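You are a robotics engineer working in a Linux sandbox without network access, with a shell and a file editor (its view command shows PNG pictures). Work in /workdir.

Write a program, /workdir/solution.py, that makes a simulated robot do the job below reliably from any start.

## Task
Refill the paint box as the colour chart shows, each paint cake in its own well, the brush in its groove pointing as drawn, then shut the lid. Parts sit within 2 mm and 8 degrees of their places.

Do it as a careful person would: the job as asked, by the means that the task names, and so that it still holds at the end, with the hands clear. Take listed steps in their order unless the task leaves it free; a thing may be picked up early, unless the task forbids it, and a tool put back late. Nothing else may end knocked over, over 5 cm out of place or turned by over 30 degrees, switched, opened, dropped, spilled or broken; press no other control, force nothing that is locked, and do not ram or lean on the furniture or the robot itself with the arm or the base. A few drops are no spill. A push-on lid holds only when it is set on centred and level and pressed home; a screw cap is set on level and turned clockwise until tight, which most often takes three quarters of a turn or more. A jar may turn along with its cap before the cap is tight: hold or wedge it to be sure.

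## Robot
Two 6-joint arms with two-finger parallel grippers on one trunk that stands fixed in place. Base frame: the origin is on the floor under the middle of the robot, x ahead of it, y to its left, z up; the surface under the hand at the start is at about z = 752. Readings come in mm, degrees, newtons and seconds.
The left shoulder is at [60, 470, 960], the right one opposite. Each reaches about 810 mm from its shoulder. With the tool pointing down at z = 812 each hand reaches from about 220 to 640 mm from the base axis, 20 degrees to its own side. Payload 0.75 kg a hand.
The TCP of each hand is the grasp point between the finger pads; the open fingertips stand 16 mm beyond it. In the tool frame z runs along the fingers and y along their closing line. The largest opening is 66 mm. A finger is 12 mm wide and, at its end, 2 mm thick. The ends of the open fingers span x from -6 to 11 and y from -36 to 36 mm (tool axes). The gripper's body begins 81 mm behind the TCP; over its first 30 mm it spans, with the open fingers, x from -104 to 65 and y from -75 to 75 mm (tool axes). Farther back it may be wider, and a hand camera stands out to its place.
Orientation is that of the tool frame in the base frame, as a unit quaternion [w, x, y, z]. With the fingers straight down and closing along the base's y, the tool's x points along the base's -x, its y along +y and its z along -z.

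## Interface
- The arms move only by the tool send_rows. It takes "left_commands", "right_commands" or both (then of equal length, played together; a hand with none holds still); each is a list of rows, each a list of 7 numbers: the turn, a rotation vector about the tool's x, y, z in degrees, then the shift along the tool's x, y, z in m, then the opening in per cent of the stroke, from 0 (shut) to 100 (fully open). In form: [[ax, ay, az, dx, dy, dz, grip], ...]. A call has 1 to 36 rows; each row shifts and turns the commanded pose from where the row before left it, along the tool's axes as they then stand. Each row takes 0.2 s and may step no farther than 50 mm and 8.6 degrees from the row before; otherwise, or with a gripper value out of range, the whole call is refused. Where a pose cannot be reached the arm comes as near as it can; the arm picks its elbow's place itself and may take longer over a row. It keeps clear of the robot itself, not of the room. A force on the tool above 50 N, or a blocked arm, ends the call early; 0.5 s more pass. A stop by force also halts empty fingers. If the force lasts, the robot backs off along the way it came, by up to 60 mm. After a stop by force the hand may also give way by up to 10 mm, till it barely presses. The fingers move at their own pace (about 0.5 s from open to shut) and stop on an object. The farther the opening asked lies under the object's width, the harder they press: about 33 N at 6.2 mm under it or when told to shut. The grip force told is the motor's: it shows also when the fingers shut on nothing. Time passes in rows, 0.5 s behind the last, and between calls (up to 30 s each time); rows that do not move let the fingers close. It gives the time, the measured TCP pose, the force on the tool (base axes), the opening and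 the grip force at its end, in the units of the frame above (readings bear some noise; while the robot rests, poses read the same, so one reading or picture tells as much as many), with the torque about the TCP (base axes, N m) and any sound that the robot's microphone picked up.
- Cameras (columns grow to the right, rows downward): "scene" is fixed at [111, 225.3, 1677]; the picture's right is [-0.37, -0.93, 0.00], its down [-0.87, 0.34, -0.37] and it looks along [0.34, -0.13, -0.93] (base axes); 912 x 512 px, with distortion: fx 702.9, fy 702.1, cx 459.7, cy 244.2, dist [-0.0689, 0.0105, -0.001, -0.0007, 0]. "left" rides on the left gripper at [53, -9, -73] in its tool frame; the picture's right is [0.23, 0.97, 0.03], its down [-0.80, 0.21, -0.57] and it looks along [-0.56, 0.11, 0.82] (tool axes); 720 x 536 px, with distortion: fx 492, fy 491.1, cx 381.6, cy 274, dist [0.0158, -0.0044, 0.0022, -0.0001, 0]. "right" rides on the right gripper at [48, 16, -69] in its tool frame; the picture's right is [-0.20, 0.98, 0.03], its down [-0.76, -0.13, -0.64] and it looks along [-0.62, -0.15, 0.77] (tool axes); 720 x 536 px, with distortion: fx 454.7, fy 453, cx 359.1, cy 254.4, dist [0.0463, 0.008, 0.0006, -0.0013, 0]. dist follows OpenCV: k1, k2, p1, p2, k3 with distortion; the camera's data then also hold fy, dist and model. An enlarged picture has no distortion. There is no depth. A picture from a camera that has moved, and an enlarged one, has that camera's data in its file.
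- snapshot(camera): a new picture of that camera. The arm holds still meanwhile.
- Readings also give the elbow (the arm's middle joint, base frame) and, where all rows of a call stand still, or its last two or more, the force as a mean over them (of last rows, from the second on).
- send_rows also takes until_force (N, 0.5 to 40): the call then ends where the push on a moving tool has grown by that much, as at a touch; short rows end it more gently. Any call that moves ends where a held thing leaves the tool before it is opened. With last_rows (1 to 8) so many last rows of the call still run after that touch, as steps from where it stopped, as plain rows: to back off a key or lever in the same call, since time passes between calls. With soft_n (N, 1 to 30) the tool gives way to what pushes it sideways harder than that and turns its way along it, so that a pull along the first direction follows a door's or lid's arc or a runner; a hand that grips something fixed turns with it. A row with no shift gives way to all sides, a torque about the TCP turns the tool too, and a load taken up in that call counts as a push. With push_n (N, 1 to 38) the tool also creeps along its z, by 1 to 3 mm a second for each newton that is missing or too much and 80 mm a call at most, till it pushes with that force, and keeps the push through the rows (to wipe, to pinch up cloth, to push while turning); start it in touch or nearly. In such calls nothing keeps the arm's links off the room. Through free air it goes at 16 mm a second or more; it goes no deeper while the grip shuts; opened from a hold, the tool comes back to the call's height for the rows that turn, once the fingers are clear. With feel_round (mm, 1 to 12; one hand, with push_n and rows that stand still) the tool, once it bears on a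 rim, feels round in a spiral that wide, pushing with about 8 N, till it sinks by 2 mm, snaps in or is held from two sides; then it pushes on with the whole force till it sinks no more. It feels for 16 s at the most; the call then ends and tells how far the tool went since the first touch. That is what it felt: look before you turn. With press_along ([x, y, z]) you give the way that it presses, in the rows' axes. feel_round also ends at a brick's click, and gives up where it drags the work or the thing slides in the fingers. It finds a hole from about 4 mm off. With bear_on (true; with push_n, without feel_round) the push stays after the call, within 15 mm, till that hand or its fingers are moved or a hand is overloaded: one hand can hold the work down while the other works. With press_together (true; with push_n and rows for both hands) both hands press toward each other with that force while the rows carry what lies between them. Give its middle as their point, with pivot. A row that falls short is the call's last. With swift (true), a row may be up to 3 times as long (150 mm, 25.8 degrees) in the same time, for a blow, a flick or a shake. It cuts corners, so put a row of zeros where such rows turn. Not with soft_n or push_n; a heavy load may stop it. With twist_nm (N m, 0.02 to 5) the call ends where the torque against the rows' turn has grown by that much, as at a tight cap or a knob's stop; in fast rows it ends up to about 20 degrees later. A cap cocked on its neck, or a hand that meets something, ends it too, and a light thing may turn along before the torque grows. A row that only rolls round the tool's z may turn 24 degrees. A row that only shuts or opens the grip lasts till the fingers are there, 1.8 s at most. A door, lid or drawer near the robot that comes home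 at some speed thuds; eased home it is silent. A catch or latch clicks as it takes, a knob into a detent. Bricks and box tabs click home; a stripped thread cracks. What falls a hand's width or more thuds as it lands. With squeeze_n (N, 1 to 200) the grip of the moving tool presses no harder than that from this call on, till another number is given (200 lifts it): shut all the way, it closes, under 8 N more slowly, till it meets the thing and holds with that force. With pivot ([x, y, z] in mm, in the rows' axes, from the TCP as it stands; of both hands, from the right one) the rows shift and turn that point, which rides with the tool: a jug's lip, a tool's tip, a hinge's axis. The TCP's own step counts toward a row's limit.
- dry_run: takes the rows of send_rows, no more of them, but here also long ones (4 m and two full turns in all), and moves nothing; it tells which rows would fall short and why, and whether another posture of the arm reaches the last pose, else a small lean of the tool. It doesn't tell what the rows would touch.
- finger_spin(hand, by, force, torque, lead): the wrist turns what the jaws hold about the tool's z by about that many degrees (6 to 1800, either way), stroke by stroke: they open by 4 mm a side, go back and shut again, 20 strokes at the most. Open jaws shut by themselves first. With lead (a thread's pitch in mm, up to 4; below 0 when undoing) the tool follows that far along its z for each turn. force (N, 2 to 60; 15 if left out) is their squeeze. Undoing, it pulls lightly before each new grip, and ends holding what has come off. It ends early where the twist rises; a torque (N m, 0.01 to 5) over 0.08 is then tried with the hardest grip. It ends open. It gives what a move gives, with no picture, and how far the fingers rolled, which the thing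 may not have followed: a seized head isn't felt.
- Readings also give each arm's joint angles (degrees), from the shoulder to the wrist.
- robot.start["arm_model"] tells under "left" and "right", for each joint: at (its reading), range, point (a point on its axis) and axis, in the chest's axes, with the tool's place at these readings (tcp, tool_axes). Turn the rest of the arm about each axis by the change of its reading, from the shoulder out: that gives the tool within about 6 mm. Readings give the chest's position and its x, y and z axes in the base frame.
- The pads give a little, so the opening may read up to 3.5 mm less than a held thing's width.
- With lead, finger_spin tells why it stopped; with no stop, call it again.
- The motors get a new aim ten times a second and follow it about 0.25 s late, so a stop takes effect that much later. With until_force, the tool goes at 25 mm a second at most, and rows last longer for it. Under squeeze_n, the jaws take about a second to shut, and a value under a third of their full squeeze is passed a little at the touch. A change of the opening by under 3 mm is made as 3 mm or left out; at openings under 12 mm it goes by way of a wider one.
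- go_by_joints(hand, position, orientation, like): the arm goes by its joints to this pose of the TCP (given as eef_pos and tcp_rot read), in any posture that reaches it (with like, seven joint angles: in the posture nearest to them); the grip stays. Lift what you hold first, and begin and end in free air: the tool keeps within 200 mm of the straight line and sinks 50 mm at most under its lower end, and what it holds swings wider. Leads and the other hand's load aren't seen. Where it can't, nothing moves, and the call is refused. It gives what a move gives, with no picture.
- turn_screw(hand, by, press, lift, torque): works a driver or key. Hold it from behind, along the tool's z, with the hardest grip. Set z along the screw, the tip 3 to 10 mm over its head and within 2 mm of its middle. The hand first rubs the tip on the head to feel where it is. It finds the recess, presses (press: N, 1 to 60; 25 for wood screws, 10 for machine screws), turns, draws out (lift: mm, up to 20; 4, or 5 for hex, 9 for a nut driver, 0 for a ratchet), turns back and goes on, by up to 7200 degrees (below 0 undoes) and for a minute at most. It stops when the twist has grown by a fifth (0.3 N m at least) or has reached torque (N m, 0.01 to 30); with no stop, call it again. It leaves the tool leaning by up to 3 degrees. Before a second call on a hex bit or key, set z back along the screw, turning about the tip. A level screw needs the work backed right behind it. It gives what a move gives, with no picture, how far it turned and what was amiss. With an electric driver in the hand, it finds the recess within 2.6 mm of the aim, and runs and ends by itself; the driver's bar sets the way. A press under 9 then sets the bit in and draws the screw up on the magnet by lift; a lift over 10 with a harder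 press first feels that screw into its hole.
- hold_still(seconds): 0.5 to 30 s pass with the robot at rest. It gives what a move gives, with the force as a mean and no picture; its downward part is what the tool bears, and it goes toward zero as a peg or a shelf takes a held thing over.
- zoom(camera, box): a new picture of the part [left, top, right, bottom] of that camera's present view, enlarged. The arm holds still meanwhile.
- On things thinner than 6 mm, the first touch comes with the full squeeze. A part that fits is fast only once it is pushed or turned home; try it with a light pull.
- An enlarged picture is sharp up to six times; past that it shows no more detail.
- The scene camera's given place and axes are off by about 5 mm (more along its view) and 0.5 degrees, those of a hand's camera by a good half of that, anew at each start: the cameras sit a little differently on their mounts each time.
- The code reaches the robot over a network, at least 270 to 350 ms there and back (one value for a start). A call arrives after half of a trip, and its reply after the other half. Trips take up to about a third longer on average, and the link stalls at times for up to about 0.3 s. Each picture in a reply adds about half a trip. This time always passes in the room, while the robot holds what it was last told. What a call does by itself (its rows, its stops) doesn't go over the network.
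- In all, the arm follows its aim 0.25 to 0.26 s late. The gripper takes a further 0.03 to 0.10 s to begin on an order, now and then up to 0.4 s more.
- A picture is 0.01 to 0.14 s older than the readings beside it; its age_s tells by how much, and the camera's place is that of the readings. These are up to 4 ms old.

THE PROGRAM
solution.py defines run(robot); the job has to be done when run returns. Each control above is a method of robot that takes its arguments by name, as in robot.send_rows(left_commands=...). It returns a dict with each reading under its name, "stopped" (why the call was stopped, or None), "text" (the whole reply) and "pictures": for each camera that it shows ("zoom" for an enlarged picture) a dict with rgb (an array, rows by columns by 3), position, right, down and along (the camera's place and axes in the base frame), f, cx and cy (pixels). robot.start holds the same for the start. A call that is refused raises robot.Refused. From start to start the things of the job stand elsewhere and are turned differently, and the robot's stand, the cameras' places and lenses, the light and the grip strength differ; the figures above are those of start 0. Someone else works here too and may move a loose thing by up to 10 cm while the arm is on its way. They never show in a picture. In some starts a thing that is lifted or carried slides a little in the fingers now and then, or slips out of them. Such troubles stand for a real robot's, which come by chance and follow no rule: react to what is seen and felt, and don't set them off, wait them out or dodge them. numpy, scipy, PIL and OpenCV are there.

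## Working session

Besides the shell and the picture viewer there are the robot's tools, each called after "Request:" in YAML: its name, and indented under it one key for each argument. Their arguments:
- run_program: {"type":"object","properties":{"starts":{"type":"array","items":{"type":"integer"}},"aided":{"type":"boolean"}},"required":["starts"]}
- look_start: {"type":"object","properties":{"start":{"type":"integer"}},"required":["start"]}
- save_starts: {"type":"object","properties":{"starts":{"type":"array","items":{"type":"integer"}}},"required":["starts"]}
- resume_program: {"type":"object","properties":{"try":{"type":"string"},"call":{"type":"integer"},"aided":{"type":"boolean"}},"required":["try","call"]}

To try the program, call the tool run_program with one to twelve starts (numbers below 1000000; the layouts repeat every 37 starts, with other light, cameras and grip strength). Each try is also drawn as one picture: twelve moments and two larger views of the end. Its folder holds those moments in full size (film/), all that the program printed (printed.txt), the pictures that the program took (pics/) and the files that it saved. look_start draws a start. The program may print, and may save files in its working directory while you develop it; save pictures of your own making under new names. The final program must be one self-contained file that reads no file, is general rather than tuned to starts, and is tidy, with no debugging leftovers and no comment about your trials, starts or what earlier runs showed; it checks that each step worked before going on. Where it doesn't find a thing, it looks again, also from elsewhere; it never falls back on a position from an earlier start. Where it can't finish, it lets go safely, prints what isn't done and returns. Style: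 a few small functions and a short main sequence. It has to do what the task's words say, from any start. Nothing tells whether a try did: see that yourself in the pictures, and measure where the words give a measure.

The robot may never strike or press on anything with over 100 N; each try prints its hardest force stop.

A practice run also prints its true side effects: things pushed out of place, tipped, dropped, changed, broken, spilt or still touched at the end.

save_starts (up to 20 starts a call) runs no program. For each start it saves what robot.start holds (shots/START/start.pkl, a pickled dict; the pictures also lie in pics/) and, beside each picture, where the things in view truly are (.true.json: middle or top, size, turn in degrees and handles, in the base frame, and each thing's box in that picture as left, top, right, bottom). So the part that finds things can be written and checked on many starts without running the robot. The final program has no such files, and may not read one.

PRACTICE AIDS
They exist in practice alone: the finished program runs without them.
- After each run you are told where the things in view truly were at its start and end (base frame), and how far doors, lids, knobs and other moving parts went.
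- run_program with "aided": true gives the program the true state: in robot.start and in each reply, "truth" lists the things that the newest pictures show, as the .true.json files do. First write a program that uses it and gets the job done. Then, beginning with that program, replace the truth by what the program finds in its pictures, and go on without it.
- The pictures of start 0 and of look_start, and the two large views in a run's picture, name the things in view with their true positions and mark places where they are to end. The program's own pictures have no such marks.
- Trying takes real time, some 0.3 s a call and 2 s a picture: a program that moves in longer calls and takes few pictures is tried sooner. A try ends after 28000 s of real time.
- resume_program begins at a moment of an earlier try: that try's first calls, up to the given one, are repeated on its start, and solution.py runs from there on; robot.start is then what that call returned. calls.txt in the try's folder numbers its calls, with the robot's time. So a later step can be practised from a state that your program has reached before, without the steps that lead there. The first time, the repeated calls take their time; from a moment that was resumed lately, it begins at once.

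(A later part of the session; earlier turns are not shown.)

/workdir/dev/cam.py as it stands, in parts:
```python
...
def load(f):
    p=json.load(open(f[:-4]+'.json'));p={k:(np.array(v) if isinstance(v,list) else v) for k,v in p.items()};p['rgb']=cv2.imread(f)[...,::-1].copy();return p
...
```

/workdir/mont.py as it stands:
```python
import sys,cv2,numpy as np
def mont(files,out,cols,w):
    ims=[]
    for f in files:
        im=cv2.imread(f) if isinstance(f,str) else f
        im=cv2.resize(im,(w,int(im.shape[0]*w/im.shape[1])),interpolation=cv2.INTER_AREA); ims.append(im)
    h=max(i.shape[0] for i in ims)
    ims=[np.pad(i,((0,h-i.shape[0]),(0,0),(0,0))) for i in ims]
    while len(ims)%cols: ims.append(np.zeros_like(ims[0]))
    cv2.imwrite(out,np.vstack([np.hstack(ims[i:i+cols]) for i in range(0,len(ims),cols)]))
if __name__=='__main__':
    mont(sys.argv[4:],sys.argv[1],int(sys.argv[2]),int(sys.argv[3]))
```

View /workdir/v/a.png

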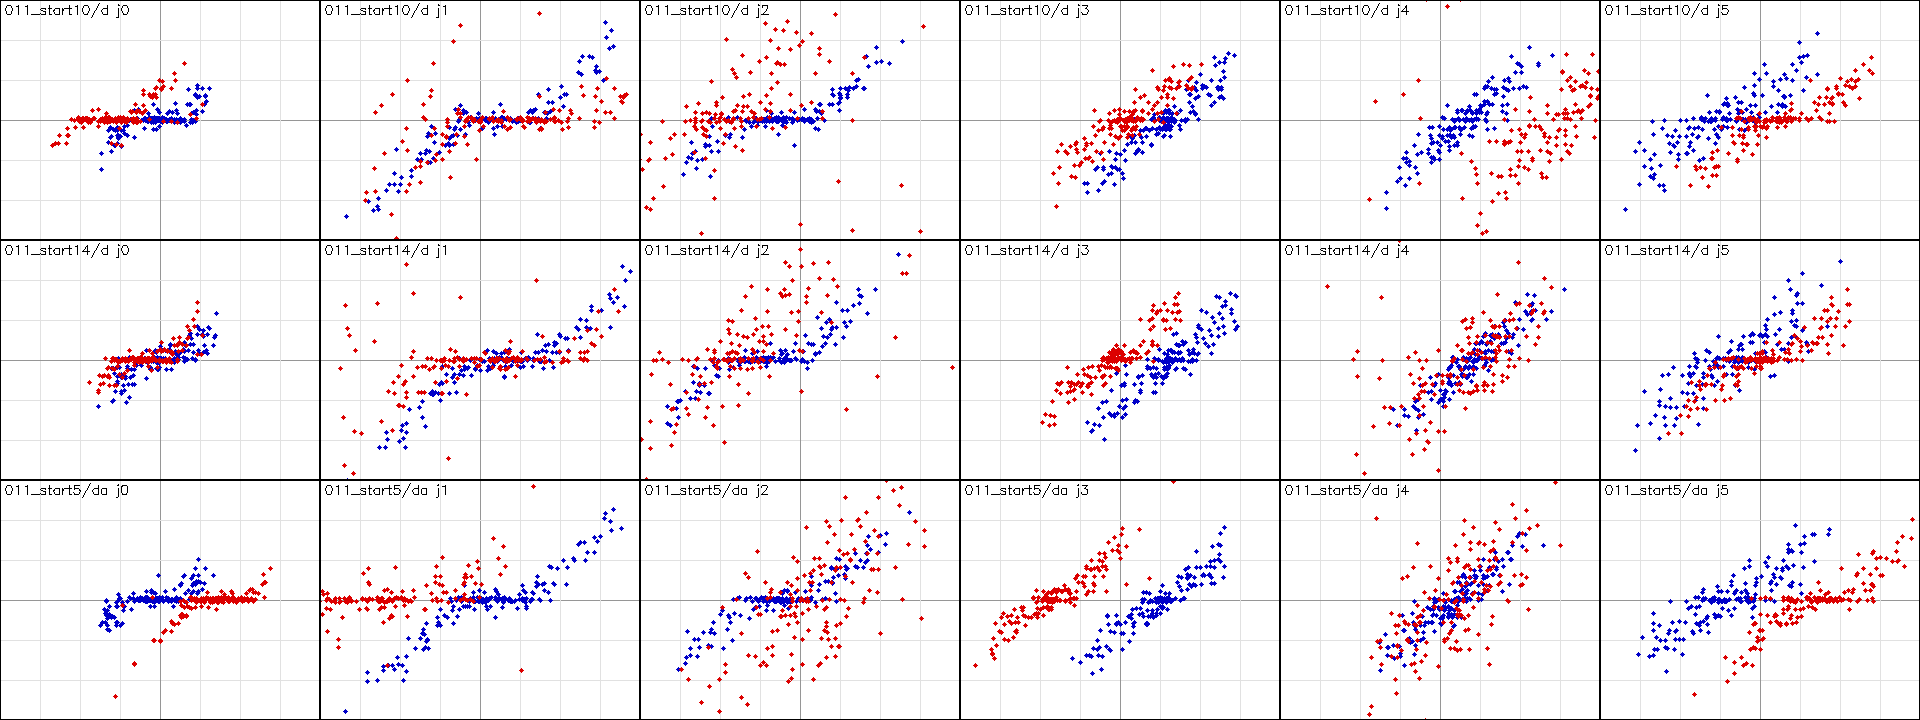

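```bash
cd /workdir && ls && ls dev runs | head -80 && cat dev/kin.py dev/cam.py
```

```text
ba0.pkl
dev
mont.py
obs.pkl
pics
runs
shots
solution.py
start0
t1.py
t10.py
t11.py
t11b.py
t12.py
t13.py
t2.py
t3.py
t4.py
t5.py
t6.py
t7.py
t8.py
t9.py
tab.py
v
dev:
__pycache__
boxfit.py
cam.py
kin.py
plot.py
vis.py
vis2.py

runs:
002_start1
004_start0
005_start0
006_start0
008_start0
009_start26
010_start0
010_start10
010_start16
010_start19
010_start22
010_start28
010_start3
010_start7
011_start10
011_start14
011_start5
import numpy as np
from scipy.spatial.transform import Rotation as Rot
UPPER, BEND, FORE, HAND = 305.85, np.radians(11.227), 300.0, 199.75
def rx(a): c,s=np.cos(a),np.sin(a); return np.array([[1,0,0],[0,c,-s],[0,s,c]])
def ry(a): c,s=np.cos(a),np.sin(a); return np.array([[c,0,s],[0,1,0],[-s,0,c]])
def rz(a): c,s=np.cos(a),np.sin(a); return np.array([[c,-s,0],[s,c,0],[0,0,1]])
def T(R,p):
    M=np.eye(4);M[:3,:3]=R;M[:3,3]=p;return M
def inv(M): return T(M[:3,:3].T,-M[:3,:3].T@M[:3,3])
def shoulder(h): return np.array([60.,470. if h=='left' else -470.,959.95])
def fk(h,q):
    "q: radians, right-handed on both arms"
    R1=rz(q[0]);R3=R1@ry(q[1]+q[2]);R=R3@rz(q[3])@ry(q[4])@rz(q[5])
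    p=shoulder(h)+R1@ry(q[1]+BEND)[:,2]*UPPER+R3[:,2]*FORE+R[:,2]*HAND
    return T(R,p)
def ik(h,M):
    w=M[:3,3]-M[:3,2]*HAND-shoulder(h)
    r=np.hypot(w[0],w[1]);d=np.linalg.norm(w)
    c=(d*d-UPPER**2-FORE**2)/(2*UPPER*FORE)
    e=np.arccos(np.clip(c,-1,1))
    a=np.arctan2(r,w[2])-np.arctan2(FORE*np.sin(e),UPPER+FORE*np.cos(e))
    q0=np.arctan2(w[1],w[0]);q1=a-BEND;q2=e+BEND
    W=(rz(q0)@ry(q1+q2)).T@M[:3,:3]
    return np.array([q0,q1,q2,np.arctan2(W[1,2],W[0,2]),np.arccos(np.clip(W[2,2],-1,1)),np.arctan2(W[2,1],-W[2,0])])
def joints(h,r):
    j=np.radians(np.delete(r[h+'_joint angles'],2))
    return j*(np.array([-1,1,1,-1,1,-1]) if h=='left' else 1)
def pose(h,r):
    q=r[h+'_tcp_rot'];return T(Rot.from_quat(list(q[1:])+[q[0]]).as_matrix(),r[h+'_eef_pos'])
DOWN=np.diag([-1.,1,-1])
def rows_between(A,B,grip,step=30.,turn=6.):
    w=Rot.from_matrix(A[:3,:3].T@B[:3,:3]).as_rotvec()
    n=int(max(1,np.ceil(np.linalg.norm(B[:3,3]-A[:3,3])/step),np.ceil(np.degrees(np.linalg.norm(w))/turn)))
    out=[];R=A[:3,:3];dR=Rot.from_rotvec(w/n).as_matrix()
    for i in range(n):
        out.append([*np.degrees(w/n),*(R.T@(B[:3,3]-A[:3,3])/n/1000),grip]);R=R@dR
    return [[float(x) for x in r] for r in out]
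class Arm:
    def __init__(s,robot,h):
        s.robot=robot;s.h=h;s.r=robot.start;s.cmd=pose(h,s.r);s.grip=100;s.log=[]
    def go(s,M,grip=None,rest=0,step=30.,turn=6.,**kw):
        if grip is not None: s.grip=grip
        rows=rows_between(s.cmd,M,s.grip,step,turn)+[[0]*6+[s.grip]]*rest
        for i in range(0,len(rows),36):
            s.r=s.robot.send_rows(**{s.h+'_commands':rows[i:i+36]},**kw)
            if s.r['stopped']: print('STOP',s.r['stopped'])
        s.cmd=M.copy()
        s.log.append((M.copy(),{k:v for k,v in s.r.items() if k not in('pictures','truth')}))
        return s.r
    def at(s): return pose(s.h,s.r)
def truth(r): return {t['name']:t for t in r['truth']}
def path(arm,Ms,rest=0,**kw):
    rows=[];A=arm.cmd
    for M in Ms: rows+=rows_between(A,M,arm.grip);A=M
    arm.r=arm.robot.send_rows(**{arm.h+'_commands':rows+[[0]*6+[arm.grip]]*rest},**kw);arm.cmd=A.copy();return arm.r
def sh(M,d): return T(M[:3,:3],M[:3,3]+d)
import numpy as np, cv2, json
from kin import *
def campose(p): return T(Rot.from_matrix(np.c_[p['right'],p['down'],p['along']]).as_matrix(),p['position'])
def Kof(p): return np.array([[p['f'],0,p['cx']],[0,p.get('fy',p['f']),p['cy']],[0,0,1.]])
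def proj(p,X):
    "X in camera frame"
    x=X[...,0]/X[...,2];y=X[...,1]/X[...,2]
    if 'dist' in p:
        k1,k2,p1,p2,k3=p['dist'];r2=np.minimum(x*x+y*y,2);f=1+k1*r2+k2*r2*r2
        x,y=x*f+2*p1*x*y+p2*(r2+2*x*x),y*f+p1*(r2+2*y*y)+2*p2*x*y
    return np.stack([x*p['f']+p['cx'],y*p.get('fy',p['f'])+p['cy']],-1)
def app(M,X): return X@M[:3,:3].T+M[:3,3]
def ortho(p,M,xr,yr,res,z=0,interp=cv2.INTER_CUBIC):
    xs=np.arange(xr[0],xr[1],1/res);ys=np.arange(yr[1],yr[0],-1/res)
    G=np.stack(list(np.meshgrid(xs,ys))+[np.full((len(ys),len(xs)),z)],-1)
    uv=proj(p,app(M,G)).astype(np.float32)
    return cv2.remap(p['rgb'],uv[...,0],uv[...,1],interp),G,uv
def load(f):
    p=json.load(open(f[:-4]+'.json'));p={k:(np.array(v) if isinstance(v,list) else v) for k,v in p.items()};p['rgb']=cv2.imread(f)[...,::-1].copy();return p
def save(f,im): cv2.imwrite(f,np.clip(im,0,255).astype(np.uint8)[...,::-1] if im.ndim==3 else np.clip(im,0,255).astype(np.uint8))
def vec2T(v): return T(Rot.from_rotvec(v[:3]).as_matrix(),v[3:6])
def T2vec(M): return np.r_[Rot.from_matrix(M[:3,:3]).as_rotvec(),M[:3,3]]
```

```bash
cd /workdir && cat dev/vis.py dev/vis2.py && cat t9.py t10.py t11.py
```

```text
import numpy as np, cv2
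from scipy.spatial.transform import Rotation as Rot
from scipy.ndimage import gaussian_filter1d
from kin import *
from cam import app, vec2T, T2vec, campose, save, ortho
class View:
    def __init__(s,p):
        s.p=p;s.rgb=p['rgb'].astype(np.float32);s.f=p['f'];s.F=np.array([p['f'],p.get('fy',p['f'])]);s.c=np.array([p['cx'],p['cy']]);s.dist=p.get('dist',np.zeros(5));s._b={}
    def project(s,X):
        z=np.maximum(X[...,2],1e-3);x=X[...,0]/z;y=X[...,1]/z
        k1,k2,p1,p2,_=s.dist;r2=np.minimum(x*x+y*y,1.5);f=1+k1*r2+k2*r2*r2
        return np.stack([x*f+2*p1*x*y+p2*(r2+2*x*x),y*f+p1*(r2+2*y*y)+2*p2*x*y],-1)*s.F+s.c
    def at(s,uv,blur=0.7):
        if blur not in s._b: s._b[blur]=cv2.GaussianBlur(s.rgb,(0,0),blur)
        u=np.clip(uv,-9,9999).astype(np.float32).reshape(-1,uv.shape[-2],2)
        return cv2.remap(s._b[blur],u,None,cv2.INTER_LINEAR,borderValue=(np.nan,)*3).reshape(*uv.shape[:-1],3)
def along(segs,step,trim=0):
    P=[];D=[];I=[]
    for i,(a,b) in enumerate(np.array(segs,float)):
        L=np.linalg.norm(b-a);d=(b-a)/L
        for t in np.linspace(trim,L-trim,max(2,int((L-2*trim)/step)+1)): P.append(a+d*t);D.append(d);I.append(i)
    return np.array(P),np.array(D),np.array(I)
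def rect(x,y,w,h,z=0):
    c=[(x-w/2,y-h/2,z),(x+w/2,y-h/2,z),(x+w/2,y+h/2,z),(x-w/2,y+h/2,z)]
    return [(c[i],c[(i+1)%4]) for i in range(4)]
def normals(v,M,P,D):
    uv=v.project(app(M,P));t=v.project(app(M,P+0.1*D))-uv;t/=np.linalg.norm(t,axis=1)[:,None]+1e-9
    return uv,np.c_[-t[:,1],t[:,0]]
def find_edges(v,M,P,D,reach,signed=True):
    uv,n=normals(v,M,P,D)
    r=np.maximum(reach*v.f/np.maximum(app(M,P)[:,2],20),2.5);t=np.linspace(-1,1,31)*r[:,None]
    prof=v.at(uv[:,None]+n[:,None]*t[...,None],0.7 if np.median(r)<12 else 1.5)
    d=np.gradient(prof,axis=1)/(r[:,None,None]/15)
    d=d.mean(2) if signed else np.sqrt((d*d).mean(2))
    ok=np.isfinite(d).all(1);d=gaussian_filter1d(np.nan_to_num(d),np.clip(8/np.median(r),.6,3),axis=1)
    k=d.argmax(1);ok&=(k>0)&(k<30)&(d.max(1)>1.5);k=np.clip(k,1,29);i=np.arange(len(k));a,b,c=d[i,k-1],d[i,k],d[i,k+1]
    off=t[i,k]+r/15*np.clip((a-c)/(2*(a-2*b+c)-1e-9),-1,1)
    return uv+n*off[:,None],n,ok,b
def fit(v,M,P,D,reaches,sig=(10,10,10,50,50,50),signed=True,full=False):
    M0=M;x=np.zeros(6);w0=1/(np.array(sig)*np.r_[[np.pi/180]*3,1,1,1])**2
    for reach in reaches:
        uv,n,ok,st=find_edges(v,M0@vec2T(x),P,D,reach,signed)
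        res=lambda x:((v.project(app(M0@vec2T(x),P[ok]))-uv[ok])*n[ok]).sum(1)
        px=v.f/np.median(app(M,P)[:,2])
        for it in range(6):
            e=res(x);J=np.stack([(res(x+d)-e)/1e-4 for d in np.eye(6)*1e-4],1)
            c=max(.35,reach*px*(.3,.2,.15,.1,.1,.1)[it]);w=1/(c*c+e*e)
            H=J.T@(J*w[:,None])/4;x=x-np.linalg.solve(H+np.diag(w0),J.T@(w*e)/4+w0*x)
    E=np.full(len(P),np.nan);E[ok]=res(x)
    return (M0@vec2T(x),E,H)
def slide(v,M,P,D,rng,step,gap,turns=(0,)):
    g=np.arange(-rng,rng+.01,step);S=np.stack(np.meshgrid(g,g,[0]),-1).reshape(-1,1,3);N=np.c_[D[:,1],-D[:,0],D[:,2]];best=(-1e9,)
    for a in turns:
        R=rz(np.radians(a))
        sc=np.nansum(np.clip((v.at(v.project(app(M,(P+N*gap)@R.T+S)))-v.at(v.project(app(M,(P-N*gap)@R.T+S)))).mean(2),-25,25),1)
        if sc.max()>best[0]: best=(sc.max(),M@T(R,S[sc.argmax(),0]))
    return best[1]
from vis import *
import vis
class View(vis.View):
    def __init__(s,p):
        s.K=np.array([[p['f'],0,p['cx']],[0,p.get('fy',p['f']),p['cy']],[0,0,1.]]);s.f=p['f']
        s.rgb=p['rgb'].astype(np.float32);s._b={};s.pose=campose(p)
        if 'dist' in p:
            mx,my=cv2.initUndistortRectifyMap(s.K,np.array(p['dist'],float),None,s.K,s.rgb.shape[1::-1],cv2.CV_32FC1)
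            s.rgb=cv2.remap(s.rgb,mx,my,cv2.INTER_CUBIC,borderValue=(np.nan,)*3)
    def project(s,X): return (X/np.maximum(X[...,2:],1e-3))@s.K[:2].T
    def flat(s,M,size,step):
        w,h=int(size[0]/step),int(size[1]/step)
        G=np.array([[step,0,-step*(w-1)/2],[0,step,-step*(h-1)/2],[0,0,1]])
        s.at(np.zeros((1,2)),1.5)
        return cv2.warpPerspective(s._b[1.5],s.K@M[:3,[0,1,3]]@G,(w,h),flags=cv2.INTER_LINEAR|cv2.WARP_INVERSE_MAP,borderValue=(np.nan,)*3)
WELLS=np.array([(20.*(c-2.5),y) for y in(15.9,-15.9) for c in range(6)]);WELL=(13.38,29.8)
SW=np.array([(62.2*(c-2.5),y) for y in(44.9,-48.0) for c in range(6)]);SWS=(37.55,66.4)
STAINS=np.array([(140,145,175),(130,118,5),(118,85,105),(95,42,78),(52,60,105),(15,65,115),(35,85,22),(15,42,42),(100,98,98),(98,80,95),(78,85,95),(55,58,70)])/[225,240,270.]
BOXE=along(sum([rect(*w,*WELL) for w in WELLS],[]),2.5,2.5)[:2]
CHE=along(sum([rect(*w,*SWS) for w in SW],[]),6,5)[:2]
def pattern(size,step,cs,wh,cols):
    w,h=int(size[0]/step),int(size[1]/step)
    x,y=np.meshgrid((np.arange(w)-(w-1)/2)*step,(np.arange(h)-(h-1)/2)*step);im=np.ones((h,w,3),np.float32)
    for c,col in zip(cs,cols):
        a=np.clip((wh[0]/2-abs(x-c[0]))/step+.5,0,1)*np.clip((wh[1]/2-abs(y-c[1]))/step+.5,0,1);im+=a[...,None]*(np.array(col)-1)
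    return cv2.GaussianBlur(im,(0,0),.7)
def search(v,planes,size,step,tpl,keep=3):
    out=[]
    for M in planes:
        im=v.flat(M,size,step);im=np.where(np.isnan(im),np.float32(60),im)
        sc=cv2.matchTemplate(im+np.random.default_rng(0).normal(0,3,im.shape[:2]+(1,)).astype(np.float32),tpl,cv2.TM_CCOEFF_NORMED)
        _,b,_,(x,y)=cv2.minMaxLoc(sc)
        out.append((b,M@T(np.eye(3),[(x-(sc.shape[1]-1)/2)*step,(y-(sc.shape[0]-1)/2)*step,0])))
    return sorted(out,key=lambda o:-o[0])[:keep]
import sys,glob;sys.path.insert(0,'/workdir/dev')
from vis import *
from mont import mont
from scipy.optimize import least_squares
import pickle
np.set_printoptions(precision=2,suppress=True,linewidth=200,floatmode='fixed')
C=[]
for s in (0,3,7,10,16,19,22,28):
    D,t=pickle.load(open(f'runs/010_start{s}/data.pkl','rb'))
    for h in('left','right'):
        F=[d for d in D if d['tag']=='finger' and d['h']==h][:3]
        Xs=[inv(campose(d['p']))@pose(h,d['r']) for d in D if d['h']==h]
        X=T(Rot.from_matrix([x[:3,:3] for x in Xs]).mean().as_matrix(),np.mean([x[:3,3] for x in Xs],0))
        C.append((X,[(View(d['p']),d['r'][h+'_grip_width']) for d in F]))
    del D
def model(m,w):
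    x1,x0,t,xa,ya,xc,yc,y0=m;P=[];Dn=[]
    for sg in(1,-1):
        S=np.array([[(xa,ya,-20),(x1,t,16)],[(x1,y0,16),(x0,y0,16)],[(x0,y0,16),(xc,yc,-25)]],float);S[...,1]=sg*(S[...,1]+w/2)
        for (a,b),n in zip(S,(20,8,20)):
            if sg<0: a,b=b,a
            for u in np.linspace(.12 if n==8 else .03,.88 if n==8 else .97,n): P.append(a+(b-a)*u);Dn.append((b-a)/np.linalg.norm(b-a))
    return np.array(P),np.array(Dn)
m=np.array([8,-1.5,1,16,14,-20,3.5,0.]);xs=np.zeros((16,6))
for reach in (4,3,2,1,.6,.6):
    obs=[[ (v,w,*find_edges(v,X@vec2T(x),*model(m,w),reach)[:3]) for v,w in F] for (X,F),x in zip(C,xs)]
    def res(z):
        r=[]
        for k,(X,F) in enumerate(C):
            x=z[8+6*k:14+6*k];M=X@vec2T(x)
            for v,w,uv,n,ok in obs[k]:
                P=mod(z[:8],w);r.append(((v.project(app(M,P))-uv)*n).sum(1)[ok])
            r.append(x/[.004,.004,.004,2,2,2]*.5)
        return np.concatenate(r)
    cache={}
    def mod(m,w):
        k=m.tobytes()
        if k not in cache: cache[k]=model(m,0)[0]
        return cache[k]+np.repeat([[0,w/2,0],[0,-w/2,0]],48,0)
    s=least_squares(res,np.r_[m,xs.ravel()],loss='soft_l1',f_scale=.5,x_scale='jac',max_nfev=12);m=s.x[:8];xs=s.x[8:].reshape(16,6)
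    print(m,np.median(abs(s.fun)),len(s.fun))
print(np.c_[np.degrees(xs[:,:3]),xs[:,3:]])
import sys,glob,time;sys.path.insert(0,'/workdir/dev')
from vis2 import *
import pickle
np.set_printoptions(precision=2,suppress=True,linewidth=200,floatmode='fixed')
BT=pattern((135,75),2,WELLS,WELL,STAINS)
PAL=np.array([(.97,.9,.85),(.95,.85,.05),(.85,.17,.1),(.55,.14,.17),(.15,.13,.32),(.14,.14,.2),(.25,.55,.22),(.12,.22,.18),(.66,.45,.15),(.46,.25,.17),(.34,.23,.17),(.16,.16,.16)])
CT=pattern((380,170),5,SW,SWS,PAL)
OBS={}
for s in (0,3,7,10,16,19,22,28):
    D,t=pickle.load(open(f'runs/010_start{s}/data.pkl','rb'));O=[];t0=time.time()
    b=t['watercolour paint box'];sc=b['size'][0]/145.5;B=T(rz(np.radians(b['yaw']-180)),np.array(b['centre'])+[0,0,5])@T(np.eye(3),[0,6,0])
    c=t.get('colour chart',dict(centre=np.array(b['centre'])+[180,-50,127],yaw=-100))
    F=T(rz(np.radians(c['yaw']))@rx(np.radians(62)),c['centre']);F[:3,3]+=rz(np.radians(c['yaw']))@[0,-17,0]
    for k,d in enumerate(D):
        if d['tag'] in('finger','scene'): continue
        v=View(d['p']);W=inv(v.pose)
        for kind,M0,size,step,tpl,(P,Dn),re in (('box',W@B,(240,180),2,BT,(BOXE[0],BOXE[1]),(3,2,1)),('chart',W@F,(580,330),5,CT,CHE,(8,4,2))):
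            if M0[2,3]<50: continue
            if kind=='box': M0=M0.copy();M0[:3,3]/=sc
            best=(0,)
            for q,M in search(v,[M0@T(rz(np.radians(a)),[0,0,z]) for a in(-6,0,6) for z in ((0,) if kind=='box' else (-20,0,20))],size,step,tpl,2):
                if q<.3: continue
                M,E,H=fit(v,M,P,Dn,re);n=(abs(E)<.6).mean()
                if n>best[0]: best=(n,q,M,H)
            if best[0]>.45: O.append(dict(kind=kind,h=d['h'],tag=d['tag'],k=k,n=best[0],q=best[1],M=best[2],H=best[3],r=d['r'],cam=v.pose))
    OBS[s]=(O,t);print(s,'%.0f'%(time.time()-t0),[(h,kd,sum(o['h']==h and o['kind']==kd for o in O)) for h in('left','right') for kd in('box','chart')],np.median([o['q'] for o in O]))
pickle.dump(OBS,open('obs.pkl','wb'))
import sys,glob,time;sys.path.insert(0,'/workdir/dev')
from vis2 import *
from scipy.optimize import least_squares
import pickle
np.set_printoptions(precision=2,suppress=True,linewidth=220,floatmode='fixed')
OBS=pickle.load(open('obs.pkl','rb'))
def levers(h,q):
    R1=rz(q[0]);R3=R1@ry(q[1]+q[2]);R4=R3@rz(q[3]);R=R4@ry(q[4]);g=np.array([0,0,-1.])
    u=R1@ry(q[1]+BEND)[:,2];f=R3[:,2];t=R[:,2]
    return np.array([0,np.cross(u*1+f*.6+t*.15,g)@R1[:,1],np.cross(f+t*.25,g)@R1[:,1],np.cross(t,g)@f,np.cross(t,g)@R4[:,1],0])
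for s,(O,t) in OBS.items():
    if s==22: O=[o for o in O if o['kind']=='chart' or o['k']<22]
    b=t['watercolour paint box'];c=t.get('colour chart',dict(centre=np.array(b['centre'])+[180,-50,127],yaw=-100))
    X={h:(lambda Xs:T(Rot.from_matrix([x[:3,:3] for x in Xs]).mean().as_matrix(),np.mean([x[:3,3] for x in Xs],0)))([inv(o['cam'])@pose(h,o['r']) for o in O if o['h']==h]) for h in('left','right')}
    for o in O:
        o['q']=ik(o['h'],o['cam']@X[o['h']]);o['lev']=levers(o['h'],o['q'])
    def res(z,raw=False):
        B=T(rz(np.radians(b['yaw']-180+z[0])),np.array(b['centre'])+[0,0,5]+z[1:4])@T(np.eye(3),[0,6,0]);F=T(rz(np.radians(c['yaw']+z[5]))@rx(np.radians(62+z[9])),c['centre']+rz(np.radians(c['yaw']))@z[6:9]);sc=b['size'][0]/145.5*(1+z[4]/100)
        r=[]
        for o in O:
            a=z[10:28] if o['h']=='left' else z[28:46]
            tool=fk(o['h'],o['q']+np.radians(a[:6]+a[12:18]*o['lev']))
            M=o['M'].copy()
            if o['kind']=='box': M[:3,3]*=sc
            seen=(B if o['kind']=='box' else F)@inv(M)@X[o['h']]@vec2T(np.r_[np.radians(a[6:9]),a[9:12]])
            r.append(np.r_[np.degrees(Rot.from_matrix(seen[:3,:3]@tool[:3,:3].T).as_rotvec()),seen[:3,3]-tool[:3,3]])
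        r=np.array(r)
        if raw: return r
        return np.r_[(r/[.2,.2,.2,1,1,1]).ravel(),z/np.r_[3,10,10,10,10,10,50,50,50,5,([2]*6+[.2]*3+[3]*3+[1]*6)*2]]
    z=least_squares(res,np.zeros(46),loss='soft_l1',max_nfev=15).x;r=res(z,True)
    print(s,'world',z[:10],'rms',1.48*np.median(abs(r),0))
    for a in(z[10:28],z[28:46]): print('    off',a[:6],'cam',a[6:12],'flex',a[13:17])
```

View /workdir/start0/pics/000_scene.png

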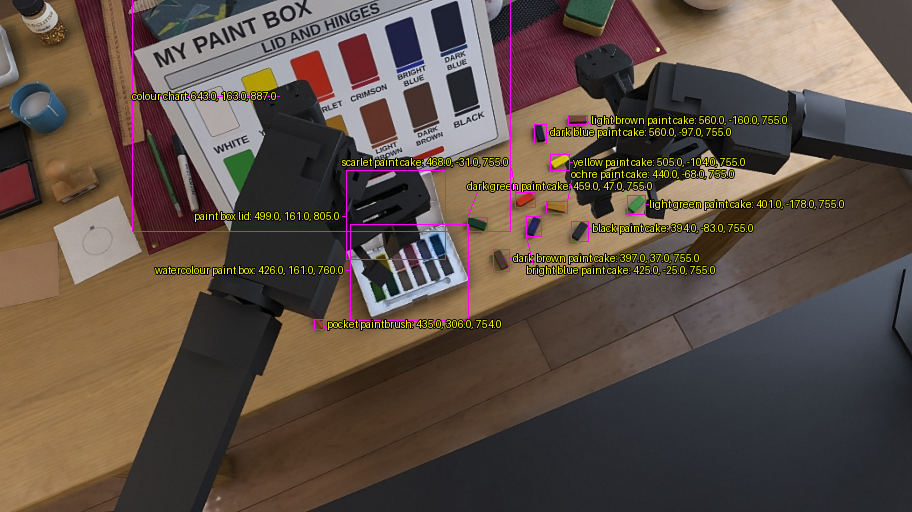

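```bash
cd /workdir && cat tab.py mont.py dev/plot.py; python tab.py $(seq 0 36); cat solution.py; python -c "
import json;d=json.load(open('shots/0/pics/000_scene.true.json'));print(json.dumps(d)[:2500])" ; ls shots/0 shots/0/pics
```

```text
import json,pickle,glob,numpy as np
import sys
for s in map(int,sys.argv[1:]):
    d=pickle.load(open(f'shots/{s}/start.pkl','rb'))
    T={}
    for c in ['scene','left','right']:
        for t in json.load(open(f'shots/{s}/pics/000_{c}.true.json'))['things']: T[t['name']]=t
    b=T.get('watercolour paint box'); l=T.get('paint box lid'); br=T.get('pocket paintbrush'); ch=T.get('colour chart')
    ck=[t for n,t in T.items() if 'cake' in n]
    C=np.array([t['centre'] for t in ck]).astype(int)
    f=lambda t:(np.array(t['centre']).astype(int).tolist(),t['yaw']) if t else None
    print(s,'box',f(b),b and b['size'][0],'lid',l and l['now'],'br',f(br),'ch',f(ch),len(ck),C.min(0)[:2],C.max(0)[:2],set(t['tilt'] for t in ck),'cam',d['pictures']['scene']['position'].astype(int),np.array(d['left_eef_pos']).astype(int),np.array(d['right_eef_pos']).astype(int))
import sys,cv2,numpy as np
def mont(files,out,cols,w):
    ims=[]
    for f in files:
        im=cv2.imread(f) if isinstance(f,str) else f
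        im=cv2.resize(im,(w,int(im.shape[0]*w/im.shape[1])),interpolation=cv2.INTER_AREA); ims.append(im)
    h=max(i.shape[0] for i in ims)
    ims=[np.pad(i,((0,h-i.shape[0]),(0,0),(0,0))) for i in ims]
    while len(ims)%cols: ims.append(np.zeros_like(ims[0]))
    cv2.imwrite(out,np.vstack([np.hstack(ims[i:i+cols]) for i in range(0,len(ims),cols)]))
if __name__=='__main__':
    mont(sys.argv[4:],sys.argv[1],int(sys.argv[2]),int(sys.argv[3]))
import cv2,numpy as np
def scatter(sets,xr,yr,title='',w=320,h=240,grid=.5):
    im=np.full((h,w,3),255,np.uint8);X=lambda x:int((x-xr[0])/(xr[1]-xr[0])*w);Y=lambda y:int(h-(y-yr[0])/(yr[1]-yr[0])*h)
    for g in np.arange(-40,40)*grid:
        c=(150,)*3 if abs(g)<1e-9 else (225,)*3
        cv2.line(im,(X(g),0),(X(g),h),c);cv2.line(im,(0,Y(g)),(w,Y(g)),c)
    for (x,y),c in zip(sets,[(200,0,0),(0,0,220),(0,150,0),(0,150,200)]):
        for a,b in zip(x,y): cv2.circle(im,(X(a),Y(b)),2,c,-1)
    cv2.putText(im,title,(4,14),0,.45,(0,0,0));cv2.rectangle(im,(0,0),(w-1,h-1),(0,0,0));return im
0 box ([426, 161, 760], 90.0) 140.0 lid 122.0 br ([435, 306, 754], 12.0) ch ([643, 163, 887], -88.0) 12 [ 394 -190] [560  47] {0} cam [ 111  225 1677] [ 348  230 1077] [343 -75 980]
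1 box ([348, 253, 752], 26.0) 151.0 lid 122.0 br ([287, 490, 745], 147.0) ch ([573, 259, 878], -75.0) 12 [ 344 -116] [539 101] {0} cam [-457  827 1582] [ 393  317 1032] [ 339  -90 1006]
2 box ([399, 229, 761], 5.0) 150.0 lid 122.0 br ([402, 525, 754], 51.0) ch ([604, 263, 887], -82.0) 12 [ 366 -116] [566 108] {0} cam [ -43 -370 1446] [ 328  259 1075] [345 -68 961]
3 box ([366, 128, 753], 79.0) 143.0 lid 122.0 br ([431, 295, 746], -20.0) ch ([554, 61, 879], -95.0) 12 [ 269 -246] [459 -20] {0} cam [ 153  738 1380] [ 264  118 1070] [ 262 -121 1072]
4 box ([384, 328, 751], -6.0) 142.0 lid 122.0 br ([274, 528, 745], 129.0) ch ([594, 333, 878], -75.0) 12 [352 -49] [565 160] {0} cam [-368  619 1855] [428 355 994] [ 286  -26 1060]
5 box ([533, 167, 760], 91.0) 148.0 lid 122.0 br ([527, 341, 754], 24.0) ch ([715, 71, 886], -105.0) 12 [ 389 -239] [551  39] {0} cam [ 320  716 1459] [ 333  118 1039] [ 309 -170 1045]
6 box ([368, 187, 756], 70.0) 150.0 lid 122.0 br ([313, 283, 749], 27.0) ch ([559, 182, 882], -87.0) 12 [ 297 -170] [469  18] {0} cam [-471  749 2053] [380 171 980] [ 275  -88 1048]
7 box ([305, 38, 763], 81.0) 147.0 lid 122.0 br ([376, 319, 757], 105.0) ch ([512, 27, 890], -98.0) 12 [ 201 -289] [349 -70] {0} cam [-130 -460 1591] [357 -13 965] [ 373 -378 1004]
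8 box ([442, 174, 753], -67.0) 147.0 lid 122.0 br ([500, 284, 746], -30.0) ch ([624, 133, 879], -98.0) 12 [ 323 -167] [483  55] {0} cam [ 126  655 1400] [ 326  136 1050] [ 315 -158 1044]
9 box ([373, 112, 751], -39.0) 148.0 lid 122.0 br ([319, 320, 745], -80.0) ch ([562, 89, 878], -92.0) 12 [ 278 -225] [475 -29] {0} cam [ -72   80 2032] [344  77 987] [ 346 -234 1077]
10 box ([539, 110, 757], -114.0) 142.0 lid 122.0 br ([537, 235, 751], 147.0) ch None 12 [ 360 -281] [518 -41] {0} cam [-111 -379 1439] [ 342   84 1008] [ 458 -300  992]
11 box ([371, 220, 763], 106.0) 155.0 lid 122.0 br ([375, 368, 756], -149.0) ch ([582, 254, 888], -84.0) 12 [ 330 -104] [492 109] {0} cam [ -51 -449 1332] [ 407  316 1048] [342 -82 992]
12 box ([483, 65, 758], 43.0) 137.0 lid 122.0 br ([461, 221, 752], 60.0) ch ([677, 35, 885], -100.0) 12 [ 374 -280] [546 -24] {0} cam [-139 -370 1424] [ 345   73 1001] [ 362 -269 1003]
13 box ([388, 144, 762], -159.0) 137.0 lid 122.0 br ([407, 357, 755], 32.0) ch ([592, 146, 888], -87.0) 12 [ 332 -228] [504  37] {0} cam [-127 -537 1248] [ 277   82 1074] [ 265 -113 1061]
14 box ([516, 85, 766], 78.0) 144.0 lid 122.0 br ([627, 265, 760], -165.0) ch None 12 [ 377 -262] [559 -40] {0} cam [ -56 -341 1507] [ 343   80 1006] [ 349 -227 1051]
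15 box ([331, 146, 748], 147.0) 135.0 lid 122.0 br ([266, 357, 742], 82.0) ch ([515, 129, 875], -96.0) 12 [ 229 -201] [383  65] {0} cam [ -55 -291 1565] [ 317  157 1069] [ 370 -191 1015]
16 box ([432, 39, 767], -178.0) 146.0 lid 122.0 br ([480, 246, 760], 155.0) ch None 12 [ 321 -257] [484 -51] {0} cam [-105 -304 1492] [ 282   59 1061] [ 358 -268 1051]
17 box ([442, 141, 764], -103.0) 155.0 lid 122.0 br ([521, 339, 757], 88.0) ch ([638, 135, 890], -99.0) 12 [ 318 -182] [499  33] {0} cam [-158 -269 1486] [395 131 963] [ 321 -145 1006]
18 box ([432, 256, 758], 136.0) 136.0 lid 122.0 br ([421, 400, 752], 7.0) ch ([632, 213, 885], -92.0) 12 [ 345 -104] [521 106] {0} cam [  12  700 1339] [ 363  206 1036] [ 341  -87 1017]
19 box ([304, 271, 766], -147.0) 149.0 lid 122.0 br ([235, 438, 759], -117.0) ch ([513, 245, 892], -77.0) 12 [ 311 -139] [473 127] {0} cam [ -44  266 1683] [ 357  338 1091] [ 285  -43 1038]
20 box ([421, 228, 755], 97.0) 142.0 lid 122.0 br ([439, 416, 749], -31.0) ch ([640, 264, 882], -86.0) 12 [385 -66] [563 147] {0} cam [ 180  167 1710] [334 306 996] [ 282  -58 1053]
21 box ([412, 318, 763], -18.0) 151.0 lid 122.0 br ([386, 437, 756], 156.0) ch ([602, 212, 889], -94.0) 12 [ 322 -122] [474  98] {0} cam [  43 1086 1571] [ 352  225 1054] [ 284  -39 1058]
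22 box ([366, 229, 760], 9.0) 155.0 lid 122.0 br ([380, 353, 753], -26.0) ch ([579, 225, 885], -78.0) 12 [ 347 -140] [492 108] {0} cam [ 101  -19 1663] [ 346  233 1043] [ 332 -117 1042]
23 box ([412, 130, 764], 73.0) 138.0 lid 122.0 br ([417, 250, 758], 21.0) ch ([604, 110, 891], -96.0) 12 [ 310 -187] [489  34] {0} cam [-626 -660 1958] [394 135 964] [ 317 -155 1014]
24 box ([418, 104, 758], -19.0) 140.0 lid 122.0 br ([430, 268, 752], -57.0) ch ([606, 139, 885], -87.0) 12 [ 334 -224] [519   7] {0} cam [-131    6 1494] [ 280   72 1076] [ 310 -168 1075]
25 box ([348, 61, 756], 85.0) 145.0 lid 122.0 br ([402, 303, 750], 11.0) ch ([514, 20, 883], -96.0) 11 [ 235 -276] [401 -59] {0} cam [-254 -485 1392] [ 340   92 1011] [ 451 -280  978]
26 box ([391, 130, 767], 148.0) 139.0 lid 122.0 br ([398, 287, 761], -84.0) ch ([578, 98, 894], -95.0) 12 [ 288 -234] [476  -1] {0} cam [  85 1173 1248] [ 281   67 1050] [ 318 -152 1012]
27 box ([386, 138, 751], 149.0) 135.0 lid 122.0 br ([330, 300, 745], 128.0) ch ([578, 105, 878], -92.0) 12 [ 300 -197] [448  -9] {0} cam [ 133  685 1390] [ 337  104 1041] [ 360 -210 1010]
28 box ([469, 144, 768], 57.0) 138.0 lid 122.0 br ([482, 299, 762], -131.0) ch ([631, 92, 895], -103.0) 12 [ 347 -172] [487  43] {0} cam [-329 -546 1578] [ 367  199 1034] [ 270 -101 1054]
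29 box ([426, 271, 752], -168.0) 145.0 lid 122.0 br ([408, 416, 746], -117.0) ch ([631, 320, 879], -79.0) 12 [399 -69] [608 164] {0} cam [ 108  829 1314] [ 386  402 1081] [ 286  -15 1030]
30 box ([298, 182, 764], 66.0) 140.0 lid 122.0 br ([278, 352, 757], 64.0) ch ([495, 198, 890], -89.0) 12 [ 250 -142] [418  72] {0} cam [-104 -485 1423] [ 366  200 1021] [345 -66 963]
31 box ([458, 267, 767], 173.0) 145.0 lid 122.0 br ([471, 375, 760], 179.0) ch ([672, 198, 893], -89.0) 12 [ 407 -144] [570 104] {0} cam [ 169  738 1399] [ 381  289 1059] [ 391 -140  967]
32 box ([402, 170, 769], -167.0) 145.0 lid 122.0 br ([370, 339, 762], -50.0) ch ([583, 115, 895], -92.0) 12 [ 300 -217] [485   9] {0} cam [  45 -332 1609] [ 328  130 1034] [ 354 -220 1032]
33 box ([369, 64, 763], -76.0) 153.0 lid 122.0 br ([383, 294, 756], 22.0) ch ([548, -8, 889], -103.0) 12 [ 235 -296] [405 -49] {0} cam [-145 -334 1534] [ 351   26 1000] [ 343 -307 1020]
34 box ([363, 312, 761], 89.0) 142.0 lid 122.0 br ([253, 472, 755], 138.0) ch ([538, 339, 888], -80.0) 12 [287 -56] [503 189] {0} cam [  13  803 1396] [ 370  373 1039] [284  28 959]
35 box ([389, 74, 759], 75.0) 144.0 lid 122.0 br ([448, 289, 753], -3.0) ch ([562, 6, 886], -103.0) 12 [ 232 -278] [395 -58] {0} cam [-219 -299 1499] [ 345   72 1026] [ 349 -229 1015]
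36 box ([384, 234, 749], 148.0) 136.0 lid 122.0 br ([336, 371, 743], 146.0) ch ([579, 174, 876], -93.0) 12 [295 -93] [445  62] {0} cam [ -85 -165 1542] [ 335  250 1072] [ 337  -99 1013]
import sys;sys.path.insert(0,'/workdir/dev')
from kin import *
import pickle,time
def run(robot):
    L=Arm(robot,'left');R=Arm(robot,'right')
    R.go(T(DOWN,[300,-520,1030]))
    rng=np.random.default_rng(0);D=[]
    for k,p in enumerate(([300,300,900],[330,-45,900])):
        L.go(T(DOWN,p),rest=2);q0=ik('left',L.cmd)
        for i in range(170):
            q=ik('left',L.at())
            u=np.radians([.6,1.4,1.1,.8,.9,1.1])*rng.uniform(-1,1,6)*(rng.random(6)<.75)+np.radians([0,-.4,.2,0,0,0])+.1*(q0-q)
            L.go(fk('left',q+u));D.append((k,q+u,L.log[-1][1]))
    pickle.dump(D,open('data.pkl','wb'))
{"time_s": 0.0, "things": [{"name": "watercolour paint box", "centre": [426.0, 161.0, 760.0], "size": [140.0, 89.0, 17.0], "yaw": 90.0, "tilt": 0, "foot_top_z": [752.0, 769.0], "box": [350, 224, 468, 320]}, {"name": "light green paint cake", "centre": [401.0, -178.0, 755.0], "size": [12.0, 28.0, 7.0], "yaw": 24.0, "tilt": 0, "foot_top_z": [752.0, 759.0], "box": [627, 195, 645, 214]}, {"name": "white paint cake", "centre": [497.0, -190.0, 755.0], "size": [12.0, 28.0, 7.0], "yaw": 103.0, "tilt": 0, "foot_top_z": [752.0, 759.0]}, {"name": "dark green paint cake", "centre": [459.0, 47.0, 755.0], "size": [12.0, 28.0, 7.0], "yaw": 137.0, "tilt": 0, "foot_top_z": [752.0, 759.0], "box": [467, 217, 487, 231]}, {"name": "yellow paint cake", "centre": [505.0, -104.0, 755.0], "size": [12.0, 28.0, 7.0], "yaw": -171.0, "tilt": 0, "foot_top_z": [752.0, 759.0], "box": [550, 154, 569, 170]}, {"name": "ochre paint cake", "centre": [440.0, -68.0, 755.0], "size": [12.0, 28.0, 7.0], "yaw": -35.0, "tilt":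 0, "foot_top_z": [752.0, 759.0], "box": [546, 201, 567, 213]}, {"name": "scarlet paint cake", "centre": [468.0, -31.0, 755.0], "size": [12.0, 28.0, 7.0], "yaw": -170.0, "tilt": 0, "foot_top_z": [752.0, 759.0], "box": [515, 192, 535, 207]}, {"name": "light brown paint cake", "centre": [560.0, -160.0, 755.0], "size": [12.0, 28.0, 7.0], "yaw": -20.0, "tilt": 0, "foot_top_z": [752.0, 759.0], "box": [568, 115, 587, 124]}, {"name": "crimson paint cake", "centre": [469.0, -147.0, 755.0], "size": [12.0, 28.0, 7.0], "yaw": -115.0, "tilt": 0, "foot_top_z": [752.0, 759.0]}, {"name": "dark brown paint cake", "centre": [397.0, 37.0, 755.0], "size": [12.0, 28.0, 7.0], "yaw": 93.0, "tilt": 0, "foot_top_z": [752.0, 759.0], "box": [493, 249, 509, 271]}, {"name": "bright blue paint cake", "centre": [425.0, -25.0, 755.0], "size": [12.0, 28.0, 7.0], "yaw": 43.0, "tilt": 0, "foot_top_z": [752.0, 759.0], "box": [526, 216, 541, 236]}, {"name": "black paint cake", "centre": [394.0, -83.0, 755.0], "size": [12.0, 28.0, 7.0], "yaw": 33.0, "tilt": 0, "foot_top_z": [752.0, 759.0], "box": [571, 221, 588, 241]}, {"name": "dark blue paint cake", "centre": [560.0, -97.0, 755.0], "size": [12.0, 28.0, 7.0], "yaw": 78.0, "tilt": 0, "foot_top_z": [752.0, 759.0], "box": [534, 124, 546, 143]}, {"name": "pocket paintbrush", "centre": [435.0, 306.0, 754.0], "size": [80.0, 5.0, 5.0], "yaw": 12.0, "tilt": 0, "foot_top_z": [751.0, 757.0], "box": [314, 319, 323, 329]}, {"name": "paint box lid", "centre": [499.0, 161.0, 8
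shots/0:
pics
start.pkl

shots/0/pics:
000_left.json
000_left.png
000_left.true.json
000_right.json
000_right.png
000_right.true.json
000_scene.json
000_scene.png
000_scene.true.json
```

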